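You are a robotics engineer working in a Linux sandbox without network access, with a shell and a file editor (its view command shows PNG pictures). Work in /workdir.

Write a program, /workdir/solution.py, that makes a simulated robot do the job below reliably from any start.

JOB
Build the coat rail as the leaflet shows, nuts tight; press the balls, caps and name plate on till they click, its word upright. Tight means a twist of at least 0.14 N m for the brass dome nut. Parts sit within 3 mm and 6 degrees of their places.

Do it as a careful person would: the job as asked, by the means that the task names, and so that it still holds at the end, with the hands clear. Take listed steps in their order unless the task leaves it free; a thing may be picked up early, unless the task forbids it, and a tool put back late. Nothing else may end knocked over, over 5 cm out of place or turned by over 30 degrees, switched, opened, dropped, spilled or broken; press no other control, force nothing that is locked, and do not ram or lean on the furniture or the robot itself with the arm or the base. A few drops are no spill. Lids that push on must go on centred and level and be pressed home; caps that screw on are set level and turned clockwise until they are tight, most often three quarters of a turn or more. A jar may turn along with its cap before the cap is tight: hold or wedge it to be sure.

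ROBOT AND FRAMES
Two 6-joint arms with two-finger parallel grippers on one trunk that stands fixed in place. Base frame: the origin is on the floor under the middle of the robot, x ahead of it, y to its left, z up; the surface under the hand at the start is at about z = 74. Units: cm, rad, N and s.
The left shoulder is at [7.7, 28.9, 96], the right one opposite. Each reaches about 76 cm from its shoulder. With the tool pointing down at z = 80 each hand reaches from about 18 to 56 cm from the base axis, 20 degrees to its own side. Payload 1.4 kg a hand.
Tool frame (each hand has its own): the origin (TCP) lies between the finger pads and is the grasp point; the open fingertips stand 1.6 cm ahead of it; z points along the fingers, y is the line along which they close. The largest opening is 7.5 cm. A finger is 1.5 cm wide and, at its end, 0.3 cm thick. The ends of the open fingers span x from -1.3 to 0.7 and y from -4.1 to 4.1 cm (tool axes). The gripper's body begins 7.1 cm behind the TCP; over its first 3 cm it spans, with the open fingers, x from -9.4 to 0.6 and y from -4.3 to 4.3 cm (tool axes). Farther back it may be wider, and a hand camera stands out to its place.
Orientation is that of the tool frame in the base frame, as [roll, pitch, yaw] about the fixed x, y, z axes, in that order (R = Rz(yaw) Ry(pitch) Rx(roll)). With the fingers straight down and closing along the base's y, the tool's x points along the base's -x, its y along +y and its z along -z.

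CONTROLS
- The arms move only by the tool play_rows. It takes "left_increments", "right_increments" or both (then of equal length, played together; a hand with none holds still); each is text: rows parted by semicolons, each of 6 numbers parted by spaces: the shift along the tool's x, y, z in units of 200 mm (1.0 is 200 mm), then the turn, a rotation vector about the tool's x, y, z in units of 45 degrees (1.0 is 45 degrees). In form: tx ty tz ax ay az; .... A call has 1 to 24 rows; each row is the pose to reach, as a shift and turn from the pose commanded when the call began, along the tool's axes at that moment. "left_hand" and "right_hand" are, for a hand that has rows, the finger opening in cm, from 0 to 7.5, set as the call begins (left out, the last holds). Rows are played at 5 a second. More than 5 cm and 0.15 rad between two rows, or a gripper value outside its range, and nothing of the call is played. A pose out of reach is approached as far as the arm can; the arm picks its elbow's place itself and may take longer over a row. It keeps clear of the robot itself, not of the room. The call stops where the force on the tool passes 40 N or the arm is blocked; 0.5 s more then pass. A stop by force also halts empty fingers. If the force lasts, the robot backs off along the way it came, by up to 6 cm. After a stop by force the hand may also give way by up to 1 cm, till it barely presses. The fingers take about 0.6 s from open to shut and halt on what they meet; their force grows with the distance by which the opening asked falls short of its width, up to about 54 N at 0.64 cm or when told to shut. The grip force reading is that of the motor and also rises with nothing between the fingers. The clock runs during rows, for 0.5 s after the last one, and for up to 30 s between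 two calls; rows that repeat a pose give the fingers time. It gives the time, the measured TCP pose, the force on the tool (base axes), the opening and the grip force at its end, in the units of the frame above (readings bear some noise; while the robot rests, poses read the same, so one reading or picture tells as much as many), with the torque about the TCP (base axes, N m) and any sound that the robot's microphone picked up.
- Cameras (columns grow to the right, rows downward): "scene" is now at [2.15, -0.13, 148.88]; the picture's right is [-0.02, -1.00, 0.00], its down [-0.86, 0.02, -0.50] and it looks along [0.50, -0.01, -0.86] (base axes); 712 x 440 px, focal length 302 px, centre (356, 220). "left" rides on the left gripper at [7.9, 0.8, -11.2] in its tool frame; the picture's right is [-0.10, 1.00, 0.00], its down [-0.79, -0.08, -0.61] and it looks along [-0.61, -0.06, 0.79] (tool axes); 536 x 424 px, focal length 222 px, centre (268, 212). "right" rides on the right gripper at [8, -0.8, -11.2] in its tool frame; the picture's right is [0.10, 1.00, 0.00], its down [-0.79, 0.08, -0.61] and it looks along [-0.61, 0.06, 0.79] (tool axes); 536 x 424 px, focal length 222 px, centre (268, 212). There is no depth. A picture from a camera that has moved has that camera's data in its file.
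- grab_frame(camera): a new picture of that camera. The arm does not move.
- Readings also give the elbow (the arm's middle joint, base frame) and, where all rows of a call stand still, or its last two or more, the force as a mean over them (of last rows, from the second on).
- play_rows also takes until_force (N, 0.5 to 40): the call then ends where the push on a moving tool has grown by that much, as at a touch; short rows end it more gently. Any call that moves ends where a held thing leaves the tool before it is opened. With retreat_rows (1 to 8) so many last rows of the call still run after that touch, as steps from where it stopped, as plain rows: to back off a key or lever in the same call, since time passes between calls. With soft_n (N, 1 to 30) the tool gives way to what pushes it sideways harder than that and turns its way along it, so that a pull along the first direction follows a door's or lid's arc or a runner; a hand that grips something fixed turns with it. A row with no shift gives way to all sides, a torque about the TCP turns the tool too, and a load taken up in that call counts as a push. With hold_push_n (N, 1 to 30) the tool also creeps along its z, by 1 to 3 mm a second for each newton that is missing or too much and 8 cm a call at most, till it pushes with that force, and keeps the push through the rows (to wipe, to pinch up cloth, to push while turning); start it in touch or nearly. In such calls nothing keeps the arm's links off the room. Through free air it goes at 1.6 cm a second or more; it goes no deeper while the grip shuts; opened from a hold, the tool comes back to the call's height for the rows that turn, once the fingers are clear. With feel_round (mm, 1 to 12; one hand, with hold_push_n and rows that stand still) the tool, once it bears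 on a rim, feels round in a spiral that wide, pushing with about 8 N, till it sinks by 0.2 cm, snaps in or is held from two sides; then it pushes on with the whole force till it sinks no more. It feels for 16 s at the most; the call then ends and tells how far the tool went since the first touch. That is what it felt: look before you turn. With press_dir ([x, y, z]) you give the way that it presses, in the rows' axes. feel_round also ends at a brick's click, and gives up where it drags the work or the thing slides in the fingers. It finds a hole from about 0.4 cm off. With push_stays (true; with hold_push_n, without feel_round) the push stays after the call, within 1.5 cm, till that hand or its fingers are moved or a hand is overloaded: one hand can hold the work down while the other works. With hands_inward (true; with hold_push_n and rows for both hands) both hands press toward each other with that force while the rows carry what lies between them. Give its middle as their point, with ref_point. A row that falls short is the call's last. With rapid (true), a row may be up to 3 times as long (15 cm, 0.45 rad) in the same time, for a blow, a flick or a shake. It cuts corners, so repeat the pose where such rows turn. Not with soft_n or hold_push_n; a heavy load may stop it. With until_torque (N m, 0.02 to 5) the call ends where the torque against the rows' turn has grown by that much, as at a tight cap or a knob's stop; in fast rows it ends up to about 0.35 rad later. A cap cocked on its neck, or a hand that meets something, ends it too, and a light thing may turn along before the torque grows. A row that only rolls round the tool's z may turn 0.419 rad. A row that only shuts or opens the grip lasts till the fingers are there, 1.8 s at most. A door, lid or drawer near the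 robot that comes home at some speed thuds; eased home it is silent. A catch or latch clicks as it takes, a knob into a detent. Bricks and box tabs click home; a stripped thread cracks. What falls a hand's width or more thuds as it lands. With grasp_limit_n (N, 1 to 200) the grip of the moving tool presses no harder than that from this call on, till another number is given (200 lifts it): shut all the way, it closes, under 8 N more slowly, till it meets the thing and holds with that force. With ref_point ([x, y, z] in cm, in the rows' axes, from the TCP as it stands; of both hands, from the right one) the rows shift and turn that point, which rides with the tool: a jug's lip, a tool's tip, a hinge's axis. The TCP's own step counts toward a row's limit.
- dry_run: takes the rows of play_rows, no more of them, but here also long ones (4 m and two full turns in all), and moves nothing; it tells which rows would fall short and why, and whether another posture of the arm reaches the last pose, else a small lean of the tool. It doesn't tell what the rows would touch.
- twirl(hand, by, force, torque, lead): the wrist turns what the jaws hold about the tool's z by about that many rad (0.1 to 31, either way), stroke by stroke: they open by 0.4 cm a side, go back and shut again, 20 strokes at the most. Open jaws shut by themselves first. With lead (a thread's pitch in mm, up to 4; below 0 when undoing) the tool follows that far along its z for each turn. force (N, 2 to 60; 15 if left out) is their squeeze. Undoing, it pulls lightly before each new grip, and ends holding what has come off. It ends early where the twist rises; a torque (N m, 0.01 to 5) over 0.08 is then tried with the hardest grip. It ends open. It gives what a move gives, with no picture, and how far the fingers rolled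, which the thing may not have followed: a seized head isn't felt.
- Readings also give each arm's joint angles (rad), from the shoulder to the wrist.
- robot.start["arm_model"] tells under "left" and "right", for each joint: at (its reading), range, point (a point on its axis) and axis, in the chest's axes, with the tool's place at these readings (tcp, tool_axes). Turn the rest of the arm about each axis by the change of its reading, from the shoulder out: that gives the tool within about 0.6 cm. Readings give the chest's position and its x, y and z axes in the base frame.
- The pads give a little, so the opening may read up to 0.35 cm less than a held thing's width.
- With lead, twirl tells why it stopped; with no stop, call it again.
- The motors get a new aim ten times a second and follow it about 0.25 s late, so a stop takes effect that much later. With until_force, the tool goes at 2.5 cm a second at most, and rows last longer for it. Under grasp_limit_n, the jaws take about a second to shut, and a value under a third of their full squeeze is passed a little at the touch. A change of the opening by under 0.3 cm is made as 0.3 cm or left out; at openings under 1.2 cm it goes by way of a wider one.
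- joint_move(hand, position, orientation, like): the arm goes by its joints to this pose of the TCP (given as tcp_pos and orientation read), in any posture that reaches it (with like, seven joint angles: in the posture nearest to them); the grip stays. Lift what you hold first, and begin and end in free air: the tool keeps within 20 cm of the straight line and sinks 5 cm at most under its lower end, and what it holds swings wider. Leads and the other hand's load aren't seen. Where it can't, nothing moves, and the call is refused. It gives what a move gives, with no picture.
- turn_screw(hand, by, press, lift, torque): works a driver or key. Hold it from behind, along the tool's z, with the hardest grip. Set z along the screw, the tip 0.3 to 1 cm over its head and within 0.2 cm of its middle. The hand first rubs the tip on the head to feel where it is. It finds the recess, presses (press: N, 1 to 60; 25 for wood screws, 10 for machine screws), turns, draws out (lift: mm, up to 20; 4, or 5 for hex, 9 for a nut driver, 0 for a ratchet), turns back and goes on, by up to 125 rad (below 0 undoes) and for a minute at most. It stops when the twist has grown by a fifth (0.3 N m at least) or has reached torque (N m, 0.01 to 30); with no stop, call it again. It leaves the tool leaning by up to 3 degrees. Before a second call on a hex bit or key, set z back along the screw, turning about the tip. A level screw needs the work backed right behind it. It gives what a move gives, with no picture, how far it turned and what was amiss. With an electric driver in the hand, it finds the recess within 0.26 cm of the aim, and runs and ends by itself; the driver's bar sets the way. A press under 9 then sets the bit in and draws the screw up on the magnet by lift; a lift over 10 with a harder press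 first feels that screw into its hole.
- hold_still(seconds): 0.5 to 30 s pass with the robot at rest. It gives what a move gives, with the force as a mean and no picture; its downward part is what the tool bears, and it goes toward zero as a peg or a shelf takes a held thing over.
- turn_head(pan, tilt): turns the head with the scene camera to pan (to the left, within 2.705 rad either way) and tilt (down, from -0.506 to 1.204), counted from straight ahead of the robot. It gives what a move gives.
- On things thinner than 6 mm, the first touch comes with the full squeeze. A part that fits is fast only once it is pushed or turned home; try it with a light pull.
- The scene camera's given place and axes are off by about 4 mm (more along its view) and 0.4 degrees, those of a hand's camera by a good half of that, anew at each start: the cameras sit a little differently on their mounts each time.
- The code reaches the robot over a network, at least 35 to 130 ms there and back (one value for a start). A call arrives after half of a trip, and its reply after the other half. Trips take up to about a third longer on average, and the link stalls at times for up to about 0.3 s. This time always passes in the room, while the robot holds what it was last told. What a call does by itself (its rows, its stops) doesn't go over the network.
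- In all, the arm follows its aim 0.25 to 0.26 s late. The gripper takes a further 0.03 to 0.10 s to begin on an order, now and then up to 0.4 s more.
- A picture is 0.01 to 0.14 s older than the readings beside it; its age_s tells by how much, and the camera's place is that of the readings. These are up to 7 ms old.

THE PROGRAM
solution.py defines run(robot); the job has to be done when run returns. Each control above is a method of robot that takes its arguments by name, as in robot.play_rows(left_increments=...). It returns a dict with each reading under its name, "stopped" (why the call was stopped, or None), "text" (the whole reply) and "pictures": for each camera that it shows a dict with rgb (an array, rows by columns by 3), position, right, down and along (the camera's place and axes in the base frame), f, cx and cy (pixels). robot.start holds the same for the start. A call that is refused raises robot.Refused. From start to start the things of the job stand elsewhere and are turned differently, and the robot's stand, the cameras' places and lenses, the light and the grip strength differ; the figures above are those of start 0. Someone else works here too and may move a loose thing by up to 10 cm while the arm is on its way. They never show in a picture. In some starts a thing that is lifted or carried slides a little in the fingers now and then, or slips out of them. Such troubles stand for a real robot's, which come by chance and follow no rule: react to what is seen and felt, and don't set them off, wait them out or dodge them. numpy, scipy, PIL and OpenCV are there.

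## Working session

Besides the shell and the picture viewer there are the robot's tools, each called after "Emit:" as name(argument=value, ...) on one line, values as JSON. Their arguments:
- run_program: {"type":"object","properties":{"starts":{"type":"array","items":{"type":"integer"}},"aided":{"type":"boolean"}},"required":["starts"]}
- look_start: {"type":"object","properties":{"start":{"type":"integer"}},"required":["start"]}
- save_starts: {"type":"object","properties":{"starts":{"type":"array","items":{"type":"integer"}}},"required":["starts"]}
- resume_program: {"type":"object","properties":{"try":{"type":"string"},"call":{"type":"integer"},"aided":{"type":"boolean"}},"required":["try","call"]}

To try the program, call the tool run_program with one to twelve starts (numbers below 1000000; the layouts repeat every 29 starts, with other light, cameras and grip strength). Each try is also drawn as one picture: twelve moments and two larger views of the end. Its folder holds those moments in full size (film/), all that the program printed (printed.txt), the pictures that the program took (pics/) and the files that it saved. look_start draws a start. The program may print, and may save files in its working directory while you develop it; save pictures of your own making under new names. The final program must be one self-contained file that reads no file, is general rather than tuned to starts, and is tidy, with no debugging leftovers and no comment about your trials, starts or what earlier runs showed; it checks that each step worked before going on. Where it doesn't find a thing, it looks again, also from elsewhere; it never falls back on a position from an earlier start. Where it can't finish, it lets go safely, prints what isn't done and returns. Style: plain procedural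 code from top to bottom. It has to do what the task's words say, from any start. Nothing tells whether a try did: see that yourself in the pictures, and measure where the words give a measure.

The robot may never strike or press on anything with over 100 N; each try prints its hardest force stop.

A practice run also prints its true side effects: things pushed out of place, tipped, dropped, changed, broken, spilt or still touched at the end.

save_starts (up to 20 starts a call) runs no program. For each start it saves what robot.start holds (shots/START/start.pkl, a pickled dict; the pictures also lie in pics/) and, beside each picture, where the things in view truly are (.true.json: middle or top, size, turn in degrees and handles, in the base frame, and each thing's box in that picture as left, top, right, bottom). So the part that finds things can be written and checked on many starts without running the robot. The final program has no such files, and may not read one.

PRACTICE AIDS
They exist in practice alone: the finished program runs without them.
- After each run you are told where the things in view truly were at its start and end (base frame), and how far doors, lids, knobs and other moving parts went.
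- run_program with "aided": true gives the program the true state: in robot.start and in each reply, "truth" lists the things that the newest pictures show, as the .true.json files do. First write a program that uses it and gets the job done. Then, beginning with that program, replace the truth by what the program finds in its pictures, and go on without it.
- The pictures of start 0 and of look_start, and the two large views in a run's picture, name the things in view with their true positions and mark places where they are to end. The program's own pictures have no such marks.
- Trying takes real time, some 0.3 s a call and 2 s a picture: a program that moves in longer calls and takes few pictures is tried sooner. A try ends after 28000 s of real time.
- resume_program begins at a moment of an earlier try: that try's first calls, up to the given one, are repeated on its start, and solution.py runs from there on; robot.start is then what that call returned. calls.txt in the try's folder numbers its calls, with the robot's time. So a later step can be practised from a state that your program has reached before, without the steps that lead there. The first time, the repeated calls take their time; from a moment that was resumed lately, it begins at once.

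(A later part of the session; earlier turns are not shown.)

View /workdir/v/m4.png

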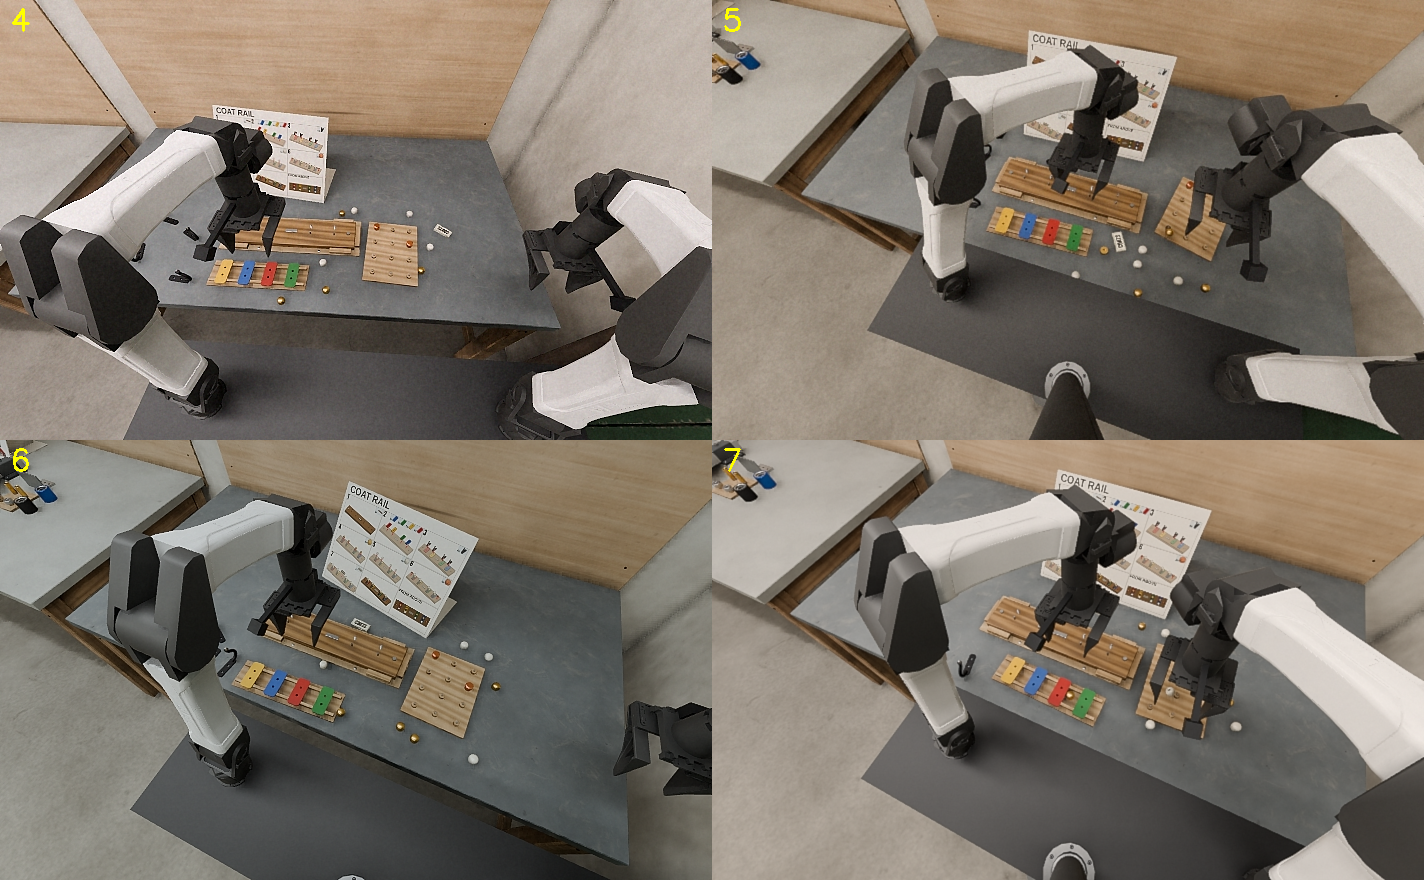

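View /workdir/v/m8.png

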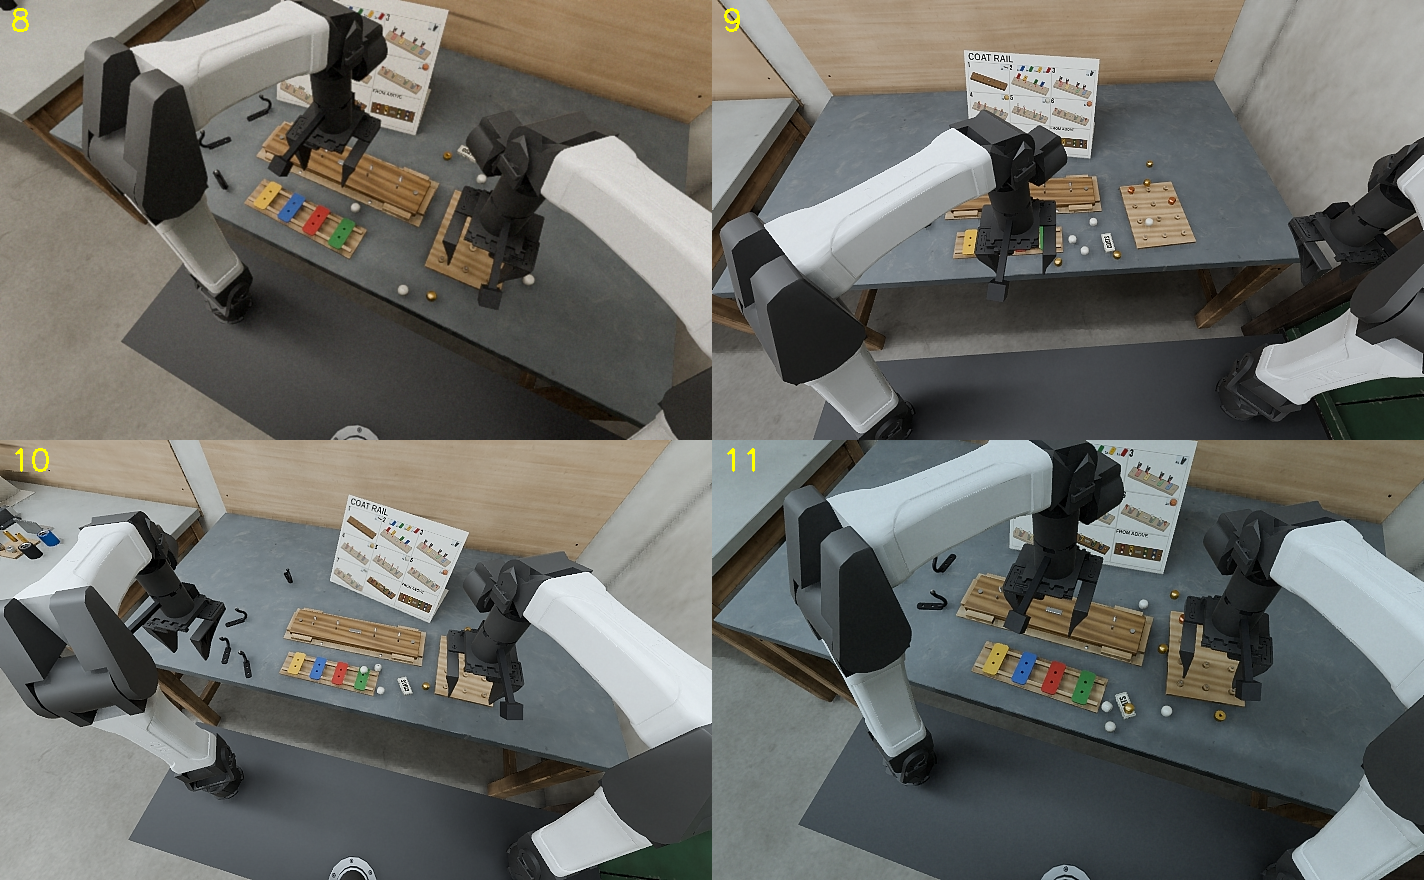

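```bash
cd /workdir; cat > truths.py <<'E'
import json
def things(s):
    out=[]
    for c in ['scene','left','right']:
        for t in json.load(open(f'/workdir/shots/{s}/pics/000_{c}.true.json'))['things']:
            if not any(o['name']==t['name'] and o['centre']==t['centre'] for o in out): out.append(t)
    return out
if __name__=='__main__':
    names=set()
    for s in list(range(32))+[58]:
        T=things(s)
        print('==',s)
        for n in sorted(set(t['name'] for t in T)):
            names.add(n)
            if 'plate' in n and 'back' in n and 'red' not in n: continue
            print('  ',n[-5:],' '.join(f"({t['centre'][0]:.0f},{t['centre'][1]:.0f},{t['centre'][2]:.1f}"+(f" y{t['yaw']:.0f}" if 'hook' in n or 'plate' in n else '')+(f" T{t['tilt']}" if t['tilt'] else '')+")" for t in T if t['name']==n))
    print(names)
E
python3 truths.py
```

```text
== 0
   e nut (36,4,75.1 T20) (38,-24,74.9) (64,-8,74.9) (40,10,75.6 T147)
   plate (41,13,75.7 y-90)
    hook (49,45,77.3 y95) (66,22,77.3 y-37) (48,52,77.3 y115) (38,47,77.3 y-8)
    ball (55,-30,75.9) (41,-38,75.0) (46,8,75.1 T90) (67,-16,75.0)
== 1
   e nut (46,12,74.9) (30,-9,74.9) (40,-5,74.9) (43,7,74.9)
   plate (37,14,75.7 y-93)
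    hook (34,42,77.3 y47) (39,63,77.3 y2) (37,51,77.3 y-136) (57,52,77.3 y-177)
    ball (52,-29,75.0) (57,-5,75.0) (41,-27,75.0) (70,-11,75.0)
== 2
   e nut (34,-11,74.9) (26,1,74.9) (53,-6,75.7)
   r cap (50,-13,76.3)
   plate (28,27,75.7 y-91)
    hook (64,69,77.3 y-170) (44,61,77.3 y-21) (29,49,77.3 y-85) (55,67,77.3 y-78)
    ball (27,-4,75.0) (31,5,75.1 T145) (45,-7,76.0 T100) (21,-3,75.0)
== 3
   e nut (36,-23,74.9) (45,-2,75.7) (31,5,74.9) (31,0,74.9)
   r cap (47,-14,76.3)
   plate (34,26,75.7 y-92)
    hook (35,58,77.3 y-82) (32,50,77.3 y-58) (59,58,77.3 y3)
    ball (27,-5,75.0) (51,-22,75.0) (59,25,75.0) (59,10,75.0)
== 4
   e nut (31,24,74.9) (35,11,74.9) (43,-18,74.9) (64,9,74.9)
   plate (38,29,75.7 y-90)
    hook (36,55,77.3 y-6) (51,59,77.3 y-28) (58,71,77.3 y165) (44,73,77.3 y-71)
    ball (66,4,75.0) (44,13,75.0) (65,-16,75.0) (51,-21,75.0)
== 5
   e nut (27,-28,74.9) (20,-11,74.9) (39,-16,76.1 T30) (28,0,74.8 T180)
   plate (29,16,75.7 y-87)
    hook (48,46,77.3 y71) (55,23,77.3 y40) (60,45,77.3 y-93) (31,43,77.3 y10)
    ball (19,6,75.0) (26,-21,75.0) (32,-10,75.0) (28,-10,75.0)
== 6
   e nut (30,-1,74.9) (53,-17,74.9) (29,18,75.1 T20) (32,3,74.9)
   plate (30,30,75.7 y-87)
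    hook (38,63,77.3 y147) (29,59,77.3 y-93) (30,53,77.3 y83) (62,76,77.3 y-113)
    ball (31,-16,75.0) (62,-14,75.2 T41) (40,28,75.0) (63,-6,75.0)
== 7
   e nut (58,5,74.9) (44,-23,74.9) (54,-16,75.7) (29,15,75.4)
   r cap (46,-15,76.3) (51,-4,76.3)
   plate (28,18,75.7 y-92)
    hook (25,44,77.3 y-77) (69,56,77.3 y-119)
    ball (38,-25,75.0) (30,-6,75.0) (40,-8,76.0 T145) (58,-2,75.0)
== 8
   e nut (52,-5,75.7) (48,-18,74.9) (65,8,74.8 T180) (28,-2,74.9)
   r cap (48,-12,76.3)
   plate (32,29,75.7 y-92)
    hook (31,56,77.3 y-29) (41,65,77.3 y-124) (56,61,77.3 y60)
    ball (40,-20,75.0) (62,-2,75.0) (26,4,75.0) (40,22,75.0)
== 9
   e nut (42,-16,74.9) (66,-29,75.7) (75,-32,74.9) (41,0,74.9)
   plate (48,10,75.7 y-90)
    hook (58,38,77.3 y-90) (80,41,77.3 y12) (74,42,77.3 y16) (62,49,77.3 y71)
    ball (44,-7,75.0) (47,-4,75.0) (53,-10,75.0) (51,-26,75.9)
== 10
   e nut (54,-22,75.7) (70,-22,74.9) (45,-10,74.9) (42,-33,74.9)
   plate (43,16,75.7 y-91)
    hook (80,47,77.3 y-48) (39,45,77.3 y123) (55,57,77.3 y38) (42,54,77.3 y105)
    ball (40,3,75.1 T90) (61,-30,75.9) (48,5,75.2 T157) (45,9,76.9)
== 11
   e nut (48,-7,74.9) (64,-7,74.9) (31,-3,75.8) (35,-22,74.8 T180)
   plate (33,15,75.7 y-92)
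    hook (56,53,77.3 y-99) (46,64,77.3 y33) (35,62,77.3 y90) (43,50,77.3 y15)
    ball (59,-0,75.0) (26,0,75.0) (33,-11,75.0) (30,2,75.1 T90)
== 12
   e nut (50,5,74.9) (51,-19,74.9) (29,-15,74.9) (31,-5,74.9)
   plate (32,27,75.7 y-89)
    hook (34,65,77.3 y29) (54,60,77.3 y94) (31,77,77.3 y96) (45,68,77.3 y10)
    ball (61,-12,75.9) (42,-3,75.9) (58,24,75.0) (40,25,75.0)
== 13
   e nut (36,13,75.1 T20) (26,-5,74.9) (36,4,74.9) (47,-4,75.3 T34)
   plate (31,21,75.7 y-89)
    hook (39,45,77.3 y164) (30,69,77.3 y-46) (70,53,77.3 y-84) (48,56,77.3 y19)
    ball (36,-31,75.0) (34,-0,75.0) (30,2,75.0) (35,-16,75.9)
== 14
   e nut (41,-8,75.1 T90) (25,-1,74.9) (55,-10,74.9) (59,11,74.9)
   plate (34,16,75.7 y-92)
    hook (41,44,77.3 y131) (54,46,77.3 y-160) (63,32,77.3 y-162) (49,62,77.3 y-151)
    ball (34,-26,75.0) (31,-12,75.0) (31,-8,75.1 T90) (25,-14,75.0)
== 15
   e nut (54,11,74.9) (57,-17,74.9) (38,-19,75.7) (25,23,76.7)
   plate (25,24,75.7 y-90)
    hook (57,49,77.3 y93) (29,50,77.3 y70) (39,53,77.3 y72) (63,54,77.3 y98)
    ball (31,1,75.0) (40,-27,75.0) (57,-2,75.0) (39,-6,75.1 T145)
== 16
   e nut (30,15,76.7) (27,-2,74.9) (61,-13,74.9) (36,-19,75.7)
   plate (31,21,75.7 y-101)
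    hook (43,59,77.3 y155) (59,57,77.3 y110) (34,67,77.3 y132) (30,55,77.3 y-162)
    ball (58,5,75.0) (50,-2,75.0) (33,4,75.0) (35,-24,75.0)
== 17
   e nut (31,-7,74.9) (44,-19,75.7) (53,-10,74.9) (24,3,74.9)
   r cap (51,-25,76.3)
   plate (35,12,75.7 y-93)
    hook (32,41,77.3 y-13) (40,43,77.3 y176) (45,51,77.3 y99)
    ball (26,-10,75.0) (31,-17,75.0) (43,-10,75.0) (36,2,76.6 T7)
== 18
   e nut (57,2,74.9) (37,-4,75.7) (47,-23,74.9) (21,13,75.1 T90)
   r cap (44,-16,76.3) (50,-5,76.3)
   plate (29,24,75.7 y-89)
    hook (54,56,77.3 y103) (29,47,77.3 y-99)
    ball (51,-18,75.9) (41,-24,75.0) (40,-15,75.9) (48,0,75.0)
== 19
   e nut (28,-15,74.9) (39,15,75.1 T19) (54,-26,75.7) (62,3,74.9)
   r cap (50,-29,76.3)
   plate (33,18,75.7 y-81)
    hook (42,49,77.3 y101) (68,40,77.3 y6) (30,46,77.3 y98)
    ball (26,0,75.0) (58,-24,75.9) (35,-3,75.0) (37,5,75.0)
== 20
   e nut (48,-3,74.9) (47,-31,74.9) (43,-8,74.9) (51,-34,74.9)
   plate (48,15,75.7 y-80)
    hook (68,43,77.3 y-66) (53,47,77.3 y-81) (52,41,77.3 y-89) (45,52,77.3 y-8)
    ball (70,-34,75.0) (57,-11,75.0) (75,-16,75.0) (51,-30,75.0)
== 21
   e nut (41,13,74.9) (49,-1,75.0 T138) (36,-19,74.9) (45,28,74.9)
   plate (35,22,75.7 y-93)
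    hook (50,72,77.3 y70) (76,42,77.3 y-77) (42,58,77.3 y175) (62,64,77.3 y1)
    ball (61,-23,75.0) (67,0,75.0) (56,-8,76.0 T90) (36,0,75.0)
== 22
   e nut (31,-31,74.9) (42,-15,74.9) (47,-29,76.1 T29) (63,-16,74.9)
   plate (30,16,75.7 y-86)
    hook (58,38,77.3 y-115) (43,45,77.3 y-47) (31,40,77.3 y-135) (56,51,77.3 y-73)
    ball (71,-28,75.0 T180) (37,-6,75.0) (48,-15,75.0) (58,-12,75.0)
== 23
   e nut (34,-3,74.8 T180) (36,14,76.3 T6) (47,-11,75.7) (49,-24,74.9)
   plate (33,25,75.7 y-88)
    hook (46,55,77.3 y-159) (57,62,77.3 y72) (32,51,77.3 y-142) (59,42,77.3 y-30)
    ball (27,-14,75.0) (37,2,75.0) (61,1,75.0) (63,-4,75.0)
== 24
   e nut (28,-4,74.9) (21,7,74.9) (27,-20,74.9) (25,23,76.6 T20)
   plate (27,25,75.7 y-97)
    hook (54,36,77.3 y176) (24,54,77.3 y-174) (47,53,77.3 y-99) (44,63,77.3 y-75)
    ball (58,-15,75.0) (47,-29,75.0) (30,23,76.9) (55,-9,75.0)
== 25
   e nut (40,28,76.7) (44,-30,74.8 T180) (56,-31,74.9) (68,-14,74.9)
   r cap (52,-24,76.3)
   plate (37,29,75.7 y-96)
    hook (74,54,77.3 y-44) (44,55,77.3 y62) (61,47,77.3 y-87)
    ball (57,-5,75.0) (32,9,75.0) (34,-15,75.0) (46,-5,75.0)
== 26
   e nut (48,-32,75.7) (33,-8,74.9) (41,-26,76.1 T25) (43,-15,74.9)
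   plate (30,13,75.7 y-92)
    hook (37,45,77.3 y-124) (57,21,77.3 y-15) (56,37,77.3 y-52) (56,47,77.3 y124)
    ball (57,1,75.0) (56,-30,75.0) (28,-17,75.0) (27,-3,75.0)
== 27
   e nut (48,-38,74.9) (59,-30,76.1 T28) (40,-35,75.2 T31) (32,3,74.9)
   r cap (54,-31,76.3)
   plate (39,1,75.7 y-95)
    hook (36,37,77.3 y-159) (70,32,77.3 y148) (59,57,77.3 y-129) (54,46,77.3 y29)
    ball (51,-15,75.0) (56,-25,75.9) (62,-7,75.0)
== 28
   e nut (35,10,74.9) (38,-18,75.7) (54,-15,74.9) (60,-18,74.9)
   plate (25,6,75.7 y-89)
    hook (53,55,77.3 y7) (25,32,77.3 y-119) (35,42,77.3 y27) (42,53,77.3 y134)
    ball (30,-16,75.0) (54,-21,75.0) (24,-12,75.1 T90) (35,-38,75.0)
== 29
   e nut (36,4,75.1 T20) (38,-24,74.9) (64,-8,74.9) (40,10,75.6 T147)
   r cap (57,-36,76.3)
   plate (41,13,75.7 y-90)
    hook (49,45,77.3 y95) (66,22,77.3 y-37) (48,52,77.3 y115) (38,47,77.3 y-8)
    ball (41,-38,75.0) (46,8,75.1 T90) (67,-16,75.0)
== 30
   e nut (46,12,74.9) (30,-9,74.9) (40,-5,74.9) (43,7,74.9)
   plate (37,14,75.7 y-93)
    hook (34,42,77.3 y47) (39,63,77.3 y2) (37,51,77.3 y-136) (57,52,77.3 y-177)
    ball (52,-29,75.0) (57,-5,75.0) (41,-27,75.0) (70,-11,75.0)
== 31
   e nut (34,-11,74.9) (26,1,74.9) (53,-6,75.7)
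   r cap (50,-13,76.3)
   plate (28,27,75.7 y-91)
    hook (64,69,77.3 y-170) (44,61,77.3 y-21) (29,49,77.3 y-85) (55,67,77.3 y-78)
    ball (27,-4,75.0) (31,5,75.1 T145) (45,-7,76.0 T100) (21,-3,75.0)
== 58
   e nut (36,4,75.1 T20) (38,-24,74.9) (64,-8,74.9) (40,10,75.6 T147)
   r cap (57,-36,76.3)
   plate (41,13,75.7 y-90)
    hook (49,45,77.3 y95) (66,22,77.3 y-37) (48,52,77.3 y115) (38,47,77.3 y-8)
    ball (41,-38,75.0) (46,8,75.1 T90) (67,-16,75.0)
{'green back plate', 'yellow back plate', 'swan neck hook', 'red back plate', 'white ball', 'brass dome nut', 'copper cover cap', 'blue back plate'}
```

```bash
cd /workdir; cat > solution.py <<'E'
import numpy as np, pickle, time, os, sys
from scipy.spatial.transform import Rotation as Rot
def pose(r,h):
    return np.array(r[h+'_tcp_pos'],float), Rot.from_euler('xyz',r[h+'_orientation']).as_matrix()
def down(yaw=0,pitch=0):
    return Rot.from_euler('z',yaw).as_matrix()@Rot.from_euler('y',-pitch).as_matrix()@np.diag([-1.,1,-1])
def run(robot):
    print(os.getcwd(), os.listdir('.'), [a for a in dir(robot) if not a.startswith('__')])
    S={'r':robot.start}
    cmd={h:pose(robot.start,h) for h in('left','right')}
    log=[]
    def go(h,p,R,**k):
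        p=np.array(p,float)
        p0,R0=cmd[h]
        d=R0.T@(p-p0); w=Rot.from_matrix(R0.T@R).as_rotvec()
        n=int(max(np.linalg.norm(d)/3,np.linalg.norm(w)/.13,1))+1
        rows=[np.r_[d/20,w/(np.pi/4)]*(i+1)/n for i in range(n)]
        t=time.time()
        r=robot.play_rows(**{h+'_increments':';'.join(' '.join('%.5f'%x for x in r) for r in rows)},**k)
        cmd[h]=(p,R); S['r']=r
        print('go',h,p,n,'->',r[h+'_tcp_pos'],r[h+'_orientation'],r['stopped'],list(r['pictures']),'%.2f'%(time.time()-t))
        return r
    def grab(c):
        t=time.time()
        r=robot.grab_frame(camera=c)
        print('grab',c,list(r['pictures']),'%.2f'%(time.time()-t))
        log.append(r)
        return r
    r=go('left',[20,50,100],down(0.9))
    print(r['text']); print(r.keys())
    r=go('right',[20,-50,100],down(-0.9))
    r=robot.turn_head(pan=0.1,tilt=0.95); print(r['text'],list(r['pictures']))
    r=grab('scene'); print(r['text'])
    go('left',[40,10,100],down(0))
    go('left',[55,12,105],down(0,1.0)); grab('left')
    go('left',[64,12,105],down(0,1.0)); grab('left')
    go('left',[64,8,103],down(0,0.6)); grab('left')
    go('left',[56,10,92],down(0,0)); grab('left')
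    go('left',[56,22,84],down(0,0)); grab('left')
    go('left',[56,10,84],down(0,0)); grab('left')
    go('left',[43,9,80],down(0,0)); grab('left')
    go('left',[43,9,92],down(0,0))
    go('left',[50,46,86],down(0,0)); grab('left')
    go('left',[44,45,83],down(0,1.0)); grab('left')
    pickle.dump(log,open('log.pkl','wb'))
E
```

```text
(no output)
```

Emit:
run_program(starts=[0], aided=true)

```text
start 0: the program ran to its end; ended at 30 s after 24 calls; force stops 0; side effects: none; picture: runs/004_start0/film.png
truly, at the start (base frame, cm): red back plate middle [40.7, 13.0, 75.7], turned -90.0 degrees; swan neck hook middle [48.6, 45.2, 77.3], turned 95.0 degrees; yellow back plate middle [40.7, 26.9, 75.7], turned -90.0 degrees; swan neck hook middle [66.1, 22.2, 77.3], turned -37.0 degrees; green back plate middle [40.7, 5.9, 75.7], turned -90.0 degrees; swan neck hook middle [47.9, 52.4, 77.3], turned 115.0 degrees; blue back plate middle [40.7, 19.9, 75.7], turned -90.0 degrees; swan neck hook middle [38.1, 47.3, 77.3], turned -8.0 degrees; brass dome nut middle [35.5, 3.9, 75.1], turned 83.0 degrees; white ball middle [55.3, -29.9, 75.9], turned 141.0 degrees; brass dome nut middle [38.0, -23.7, 74.9], turned -32.0 degrees; white ball middle [41.4, -37.6, 75.0], turned -2.0 degrees; brass dome nut middle [64.5, -8.5, 74.9], turned -35.0 degrees; white ball middle [45.9, 8.2, 75.1], turned -93.0 degrees; brass dome nut middle [40.3, 9.9, 75.6], turned 142.0 degrees; white ball middle [67.4, -16.5, 75.0], turned -115.0 degrees
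truly, at the end (base frame, cm): red back plate middle [40.7, 13.0, 75.7], turned -90.0 degrees; swan neck hook middle [48.6, 45.2, 77.3], turned 95.0 degrees; yellow back plate middle [40.7, 26.9, 75.7], turned -90.0 degrees; swan neck hook middle [66.1, 22.2, 77.3], turned -37.0 degrees; green back plate middle [40.7, 5.9, 75.7], turned -90.0 degrees; swan neck hook middle [47.9, 52.4, 77.3], turned 115.0 degrees; blue back plate middle [40.7, 19.9, 75.7], turned -90.0 degrees; swan neck hook middle [38.1, 47.3, 77.3], turned -8.0 degrees; brass dome nut middle [35.5, 3.9, 75.1], turned 83.0 degrees; white ball middle [55.3, -29.9, 75.9], turned 141.0 degrees; brass dome nut middle [38.0, -23.7, 74.9], turned -32.0 degrees; white ball middle [41.4, -37.6, 75.0], turned -2.0 degrees; brass dome nut middle [64.5, -8.5, 74.9], turned -35.0 degrees; white ball middle [45.9, 8.2, 75.1], turned -93.0 degrees; brass dome nut middle [40.3, 9.9, 75.6], turned 142.0 degrees; white ball middle [67.4, -16.5, 75.0], turned -115.0 degrees
dict_keys(['stopped', 'text', 'clock', 'left_tcp_pos', 'left_orientation', 'left_contact_force', 'left_torque', 'left_finger_gap', 'left_grasp_force', 'left_joint angles', 'left_elbow', 'right_tcp_pos', 'right_orientation', 'right_contact_force', 'right_torque', 'right_finger_gap', 'right_grasp_force', 'right_joint angles', 'right_elbow', "left joints allow a turn about the tool's z of", 'chest position', 'chest axes', 'head pan, tilt', 'truth', 'pictures'])
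go right [ 20. -50. 100.] 14 -> [19.87, -50.17, 100.13] [-3.138, 0.002, 2.243] None [] 2.20
clock: 8.2
left_tcp_pos: [19.87, 49.82, 100.15]
left_orientation: [3.14, 0.002, -2.243]
left_contact_force: [-0.4, -1.3, 0.3]
left_torque: [-0.01, 0.02, 0.03]
left_finger_gap: 7.49
left_grasp_force: 0.2
left_joint angles: [-0.949, 0.054, 0.0, 1.686, 1.401, 1.573, -0.049]
left_elbow: [8.0, 32.82, 122.4]
right_tcp_pos: [19.88, -50.19, 100.13]
right_orientation: [-3.138, 0.002, 2.243]
right_contact_force: [-0.8, 0.4, -0.3]
right_torque: [0.0, -0.04, -0.04]
right_finger_gap: 7.49
right_grasp_force: 0.0
right_joint angles: [-0.956, 0.063, 0.0, 1.677, 1.4, 1.574, -0.056]
right_elbow: [8.12, -33.0, 122.3]
chest position: [0.01, -0.01, 95.99]
chest axes: [[1.0, 0.0, 0.0], [0.0, 1.0, 0.0], [0.0, 0.0, 1.0]]
head pan, tilt: [0.098, 0.949] []
grab scene ['scene'] 0.68
taken
go left [ 40.  10. 100.] 15 -> [38.27, 13.21, 99.85] [-3.136, 0.007, -3.065] None [] 2.21
go left [ 55.  12. 105.] 8 -> [52.92, 16.3, 104.89] [-3.14, 0.998, -3.065] None [] 1.35
grab left ['left'] 0.68
go left [ 64.  12. 105.] 4 -> [62.13, 17.14, 105.09] [-3.136, 1.007, -3.06] None [] 0.80
grab left ['left'] 0.54
go left [ 64.   8. 103.] 4 -> [62.55, 14.88, 104.31] [-3.129, 0.803, -3.058] None [] 0.68
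grab left ['left'] 0.55
go left [56. 10. 92.] 5 -> [60.44, 15.37, 100.74] [3.133, 0.644, -3.073] None [] 0.58
grab left ['left'] 0.50
go left [56. 22. 84.] 5 -> [64.91, 27.59, 94.66] [-3.138, 0.665, -3.061] None [] 0.98
grab left ['left'] 0.63
go left [56. 10. 84.] 5 -> [65.49, 20.1, 94.14] [3.14, 0.651, -3.072] None [] 0.97
grab left ['left'] 0.55
go left [43.  9. 80.] 5 -> [57.84, 18.81, 83.73] [-3.138, 0.665, -3.067] None [] 1.09
grab left ['left'] 0.61
go left [43.  9. 92.] 5 -> [50.41, 18.27, 92.98] [-3.138, 0.662, -3.067] None [] 1.08
go left [50. 46. 86.] 13 -> [56.47, 55.72, 92.45] [-3.141, 0.665, -3.063] None [] 2.11
grab left ['left'] 0.79
go left [44. 45. 83.] 8 -> [54.06, 54.66, 86.39] [-0.019, 1.501, 0.054] None [] 1.60
grab left ['left'] 0.71
```

```bash
cd /workdir; ls -R runs/004_start0 | head -50; head -c 2500 runs/004_start0/printed.txt; echo; cat runs/004_start0/calls.txt | cut -c1-200
```

```text
runs/004_start0:
calls.txt
film
film.png
log.pkl
pics
printed.txt
solution.py

runs/004_start0/film:
00_0s.png
01_7s.png
02_7s.png
03_8s.png
04_8s.png
05_14s.png
06_14s.png
07_19s.png
08_19s.png
09_27s.png
10_27s.png
11_30s.png

runs/004_start0/pics:
000_left.json
000_left.png
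000_right.json
000_right.png
000_scene.json
000_scene.png
005_scene.json
005_scene.png
009_left.json
009_left.png
011_left.json
011_left.png
013_left.json
013_left.png
015_left.json
015_left.png
018_left.json
018_left.png
020_left.json
020_left.png
022_left.json
022_left.png
026_left.json
026_left.png
028_left.json
028_left.png
/workdir/runs/004_start0 ['.link', 'solution.py', 'printed.txt', 'pics'] ['Refused', '_answer', '_n', 'start']
go left [ 20.  50. 100.] 15 -> [19.88, 49.86, 100.14] [3.138, 0.004, -2.241] None [] 2.09
clock: 3.7
left_tcp_pos: [19.88, 49.86, 100.14]
left_orientation: [3.138, 0.004, -2.241]
left_contact_force: [-0.7, -2.3, -1.3]
left_torque: [-0.01, 0.0, 0.02]
left_finger_gap: 7.49
left_grasp_force: 0.0
left_joint angles: [-0.948, 0.052, 0.0, 1.686, 1.4, 1.574, -0.049]
left_elbow: [8.0, 32.82, 122.4]
right_tcp_pos: [30.92, -12.22, 96.64]
right_orientation: [-3.14, -0.007, -3.138]
right_contact_force: [-0.9, 1.0, 0.3]
right_torque: [0.02, 0.0, 0.03]
right_finger_gap: 7.49
right_grasp_force: 0.0
right_joint angles: [0.545, 0.278, 0.0, 1.562, 1.307, 1.567, 0.541]
right_elbow: [13.9, -25.19, 121.41]
left joints allow a turn about the tool's z of: [2.094, -2.269]
chest position: [0.01, -0.01, 95.99]
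chest axes: [[1.0, 0.0, 0.0], [0.0, 1.0, 0.0], [0.0, 0.0, 1.0]]
head pan, tilt: [-0.019, 1.044]
dict_keys(['stopped', 'text', 'clock', 'left_tcp_pos', 'left_orientation', 'left_contact_force', 'left_torque', 'left_finger_gap', 'left_grasp_force', 'left_joint angles', 'left_elbow', 'right_tcp_pos', 'right_orientation', 'right_contact_force', 'right_torque', 'right_finger_gap', 'right_grasp_force', 'right_joint angles', 'right_elbow', "left joints allow a turn about the tool's z of", 'chest position', 'chest axes', 'head pan, tilt', 'truth', 'pictures'])
go right [ 20. -50. 100.] 14 -> [19.87, -50.17, 100.13] [-3.138, 0.002, 2.243] None [] 2.20
clock: 8.2
left_tcp_pos: [19.87, 49.82, 100.15]
left_orientation: [3.14, 0.002, -2.243]
left_contact_force: [-0.4, -1.3, 0.3]
left_torque: [-0.01, 0.02, 0.03]
left_finger_gap: 7.49
left_grasp_force: 0.2
left_joint angles: [-0.949, 0.054, 0.0, 1.686, 1.401, 1.573, -0.049]
left_elbow: [8.0, 32.82, 122.4]
right_tcp_pos: [19.88, -50.19, 100.13]
right_orientation: [-3.138, 0.002, 2.243]
right_contact_force: [-0.8, 0.4, -0.3]
right_torque: [0.0, -0.04, -0.04]
right_finger_gap: 7.49
right_grasp_force: 0.0
right_joint angles: [-0.956, 0.063, 0.0, 1.677, 1.4, 1.574, -0.056]
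right_elbow: [8.12, -33.0, 122.3]
chest position: [0.01, -0.01, 95.99]
chest axes: [[1.0, 0.0, 0.0], [0.0, 1.0, 0.0], [0.0, 0.0, 1.0]]
head pan, tilt: [0.098, 0.949] []
grab scene ['scene'] 0.68
taken
go left [ 40.  10. 100.] 15 -> [38.27, 13.21, 99.85] [-3.136, 0.007, -3.065] None [] 2.21
go left [ 55.  12. 105.] 8 -> [52.92, 16.3, 104.89] [-3.14, 0.998, -3.065] None 
1 3.7 s play_rows
2 7.1 s play_rows
3 8.2 s turn_head
4 8.3 s grab_frame
5 11.7 s play_rows
6 13.8 s play_rows
7 13.9 s grab_frame
8 15.3 s play_rows
9 15.3 s grab_frame
10 16.5 s play_rows
11 16.6 s grab_frame
12 17.6 s play_rows
13 17.6 s grab_frame
14 19.2 s play_rows
15 19.3 s grab_frame
16 20.8 s play_rows
17 20.8 s grab_frame
18 22.4 s play_rows
19 22.5 s grab_frame
20 24.1 s play_rows
21 27.2 s play_rows
22 27.3 s grab_frame
23 29.6 s play_rows
24 29.6 s grab_frame
```

```bash
cd /workdir; cat > tile.py <<'E'
import sys, cv2, numpy as np
# usage: tile.py out scale cols files...
out=sys.argv[1]; sc=float(sys.argv[2]); cols=int(sys.argv[3]); ims=[]
for f in sys.argv[4:]:
    crop=None; rot=False
    if f.endswith('@r'): f=f[:-2]; rot=True
    if ':' in f: f,c=f.split(':'); crop=[int(x) for x in c.split(',')]
    im=cv2.imread(f)
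    if crop: im=im[crop[1]:crop[3],crop[0]:crop[2]]
    if rot: im=im[::-1,::-1]
    im=cv2.resize(im,None,fx=sc,fy=sc,interpolation=cv2.INTER_CUBIC if sc>1 else cv2.INTER_AREA)
    cv2.putText(im,f.split('/')[-1][:-4],(4,14),0,.5,(0,255,255),1)
    ims.append(im)
H=max(i.shape[0] for i in ims); W=max(i.shape[1] for i in ims)
rows=(len(ims)+cols-1)//cols
M=np.zeros((rows*H,cols*W,3),np.uint8)
for k,i in enumerate(ims): M[k//cols*H:k//cols*H+i.shape[0],k%cols*W:k%cols*W+i.shape[1]]=i
cv2.imwrite(out,M)
E
P=runs/004_start0/pics; python3 tile.py v/a.png 1 3 $P/009_left.png@r $P/011_left.png@r $P/013_left.png@r $P/015_left.png@r $P/022_left.png@r $P/028_left.png@r; python3 tile.py v/b.png 4 1 $P/005_scene.png:200,60,580,320
```

```text
(no output)
```

View /workdir/v/a.png

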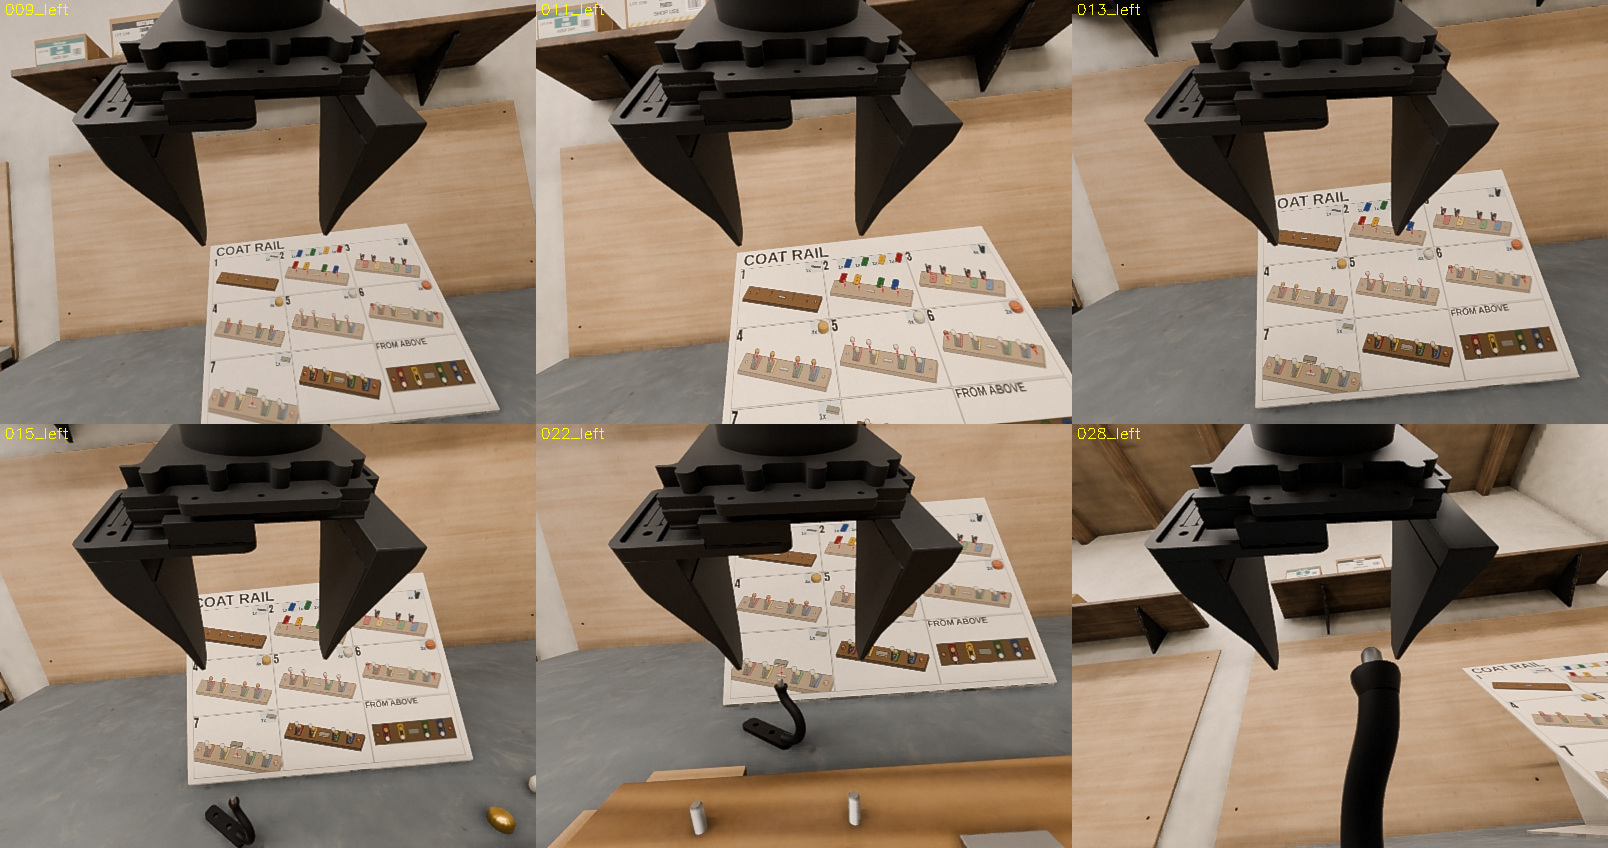

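View /workdir/v/b.png

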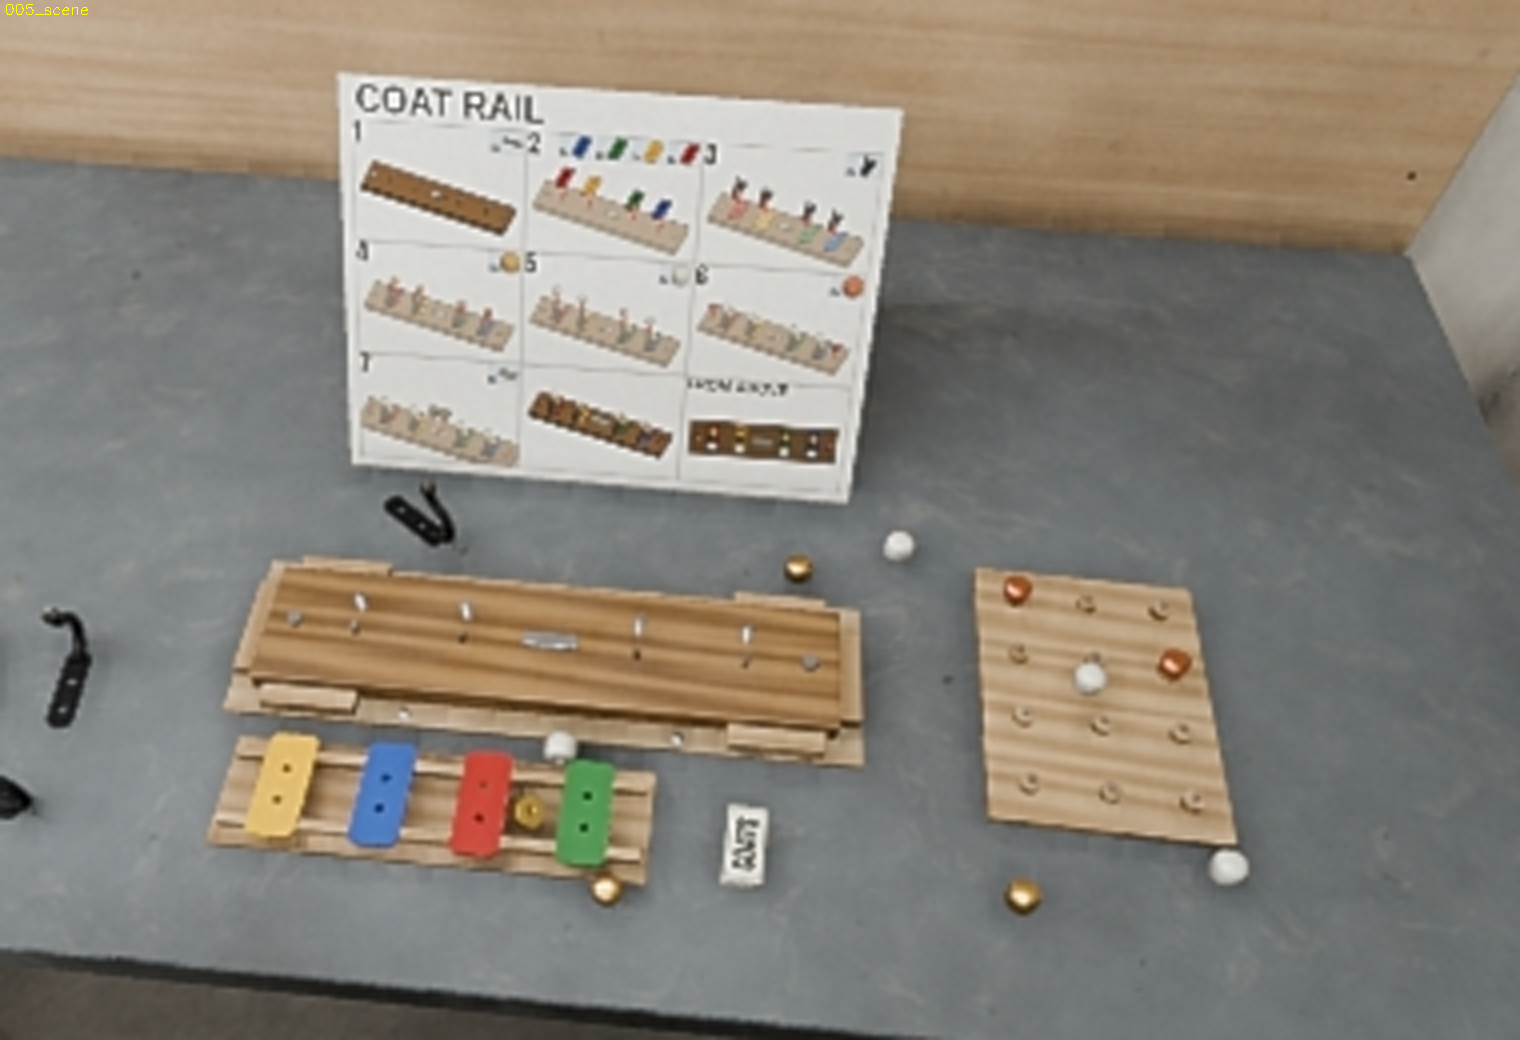

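```bash
cd /workdir; cat > solution.py <<'E'
import numpy as np, pickle, time, os, sys
from scipy.spatial.transform import Rotation as Rot
def pose(r,h):
    return np.array(r[h+'_tcp_pos'],float), Rot.from_euler('xyz',r[h+'_orientation']).as_matrix()
def down(yaw=0,pitch=0):
    return Rot.from_euler('z',yaw).as_matrix()@Rot.from_euler('y',-pitch).as_matrix()@np.diag([-1.,1,-1])
STD=('clock','left_','right_','chest','head pan','left joints allow','right joints allow')
def extra(r): return [l for l in r['text'].split('\n') if not l.startswith(STD)]
def run(robot):
    S={'r':robot.start}
    log=[]
    def go(h,p,R,hold=0,step=3,**k):
        p=np.array(p,float)
        p0,R0=pose(S['r'],h)
        d=R0.T@(p-p0); w=Rot.from_matrix(R0.T@R).as_rotvec()
        n=int(max(np.linalg.norm(d)/step,np.linalg.norm(w)/.13,0))+1
        rows=[np.r_[d/20,w/(np.pi/4)]*min(1,(i+1)/n) for i in range(n+hold)]
        t=time.time(); c=S['r']['clock']
        txt=';'.join(' '.join('%.5f'%x for x in r) for r in rows)
        print('   dry',robot.dry_run(**{h+'_increments':txt})['text'])
        r=robot.play_rows(**{h+'_increments':txt},**k)
        S['r']=r
        pp,RR=pose(r,h)
        print('go',h,p,n,'err',np.round(pp-p,2),np.round(Rot.from_matrix(RR@R.T).as_rotvec(),3),r['stopped'],'dt %.2f real %.2f'%(r['clock']-c,time.time()-t),r[h+'_joint angles'],extra(r))
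        return r
    def grab(c):
        r=robot.grab_frame(camera=c)
        log.append((r,S['r']))
        return r
    r=go('left',[20,50,100],down(0.9))
    r=go('right',[20,-50,100],down(-0.9))
    r=robot.turn_head(pan=0.1,tilt=0.95)
    r=grab('scene'); print(r.keys())
    go('left',[40,10,100],down(0))
    go('left',[40,10,100],down(0))
    go('left',[55,12,105],down(0,1.0))
    go('left',[64,12,105],down(0,1.0))
    go('left',[64,8,103],down(0,0.6))
    go('left',[56,10,92],down(0,0),hold=2); grab('left')
    go('left',[56,10,92],down(0,0),hold=2)
    go('left',[56,22,84],down(0,0),hold=2); grab('left')
    go('left',[56,10,84],down(0,0),hold=2); grab('left')
    go('left',[43,9,80],down(0,0),hold=2); grab('left')
    go('left',[43,9,92],down(0,0))
    go('left',[50,46,86],down(0,0),hold=2); grab('left')
    go('left',[42,44,84],down(0,.6),hold=2); grab('left')
    pickle.dump(log,open('log.pkl','wb'))
E
```

```text
(no output)
```

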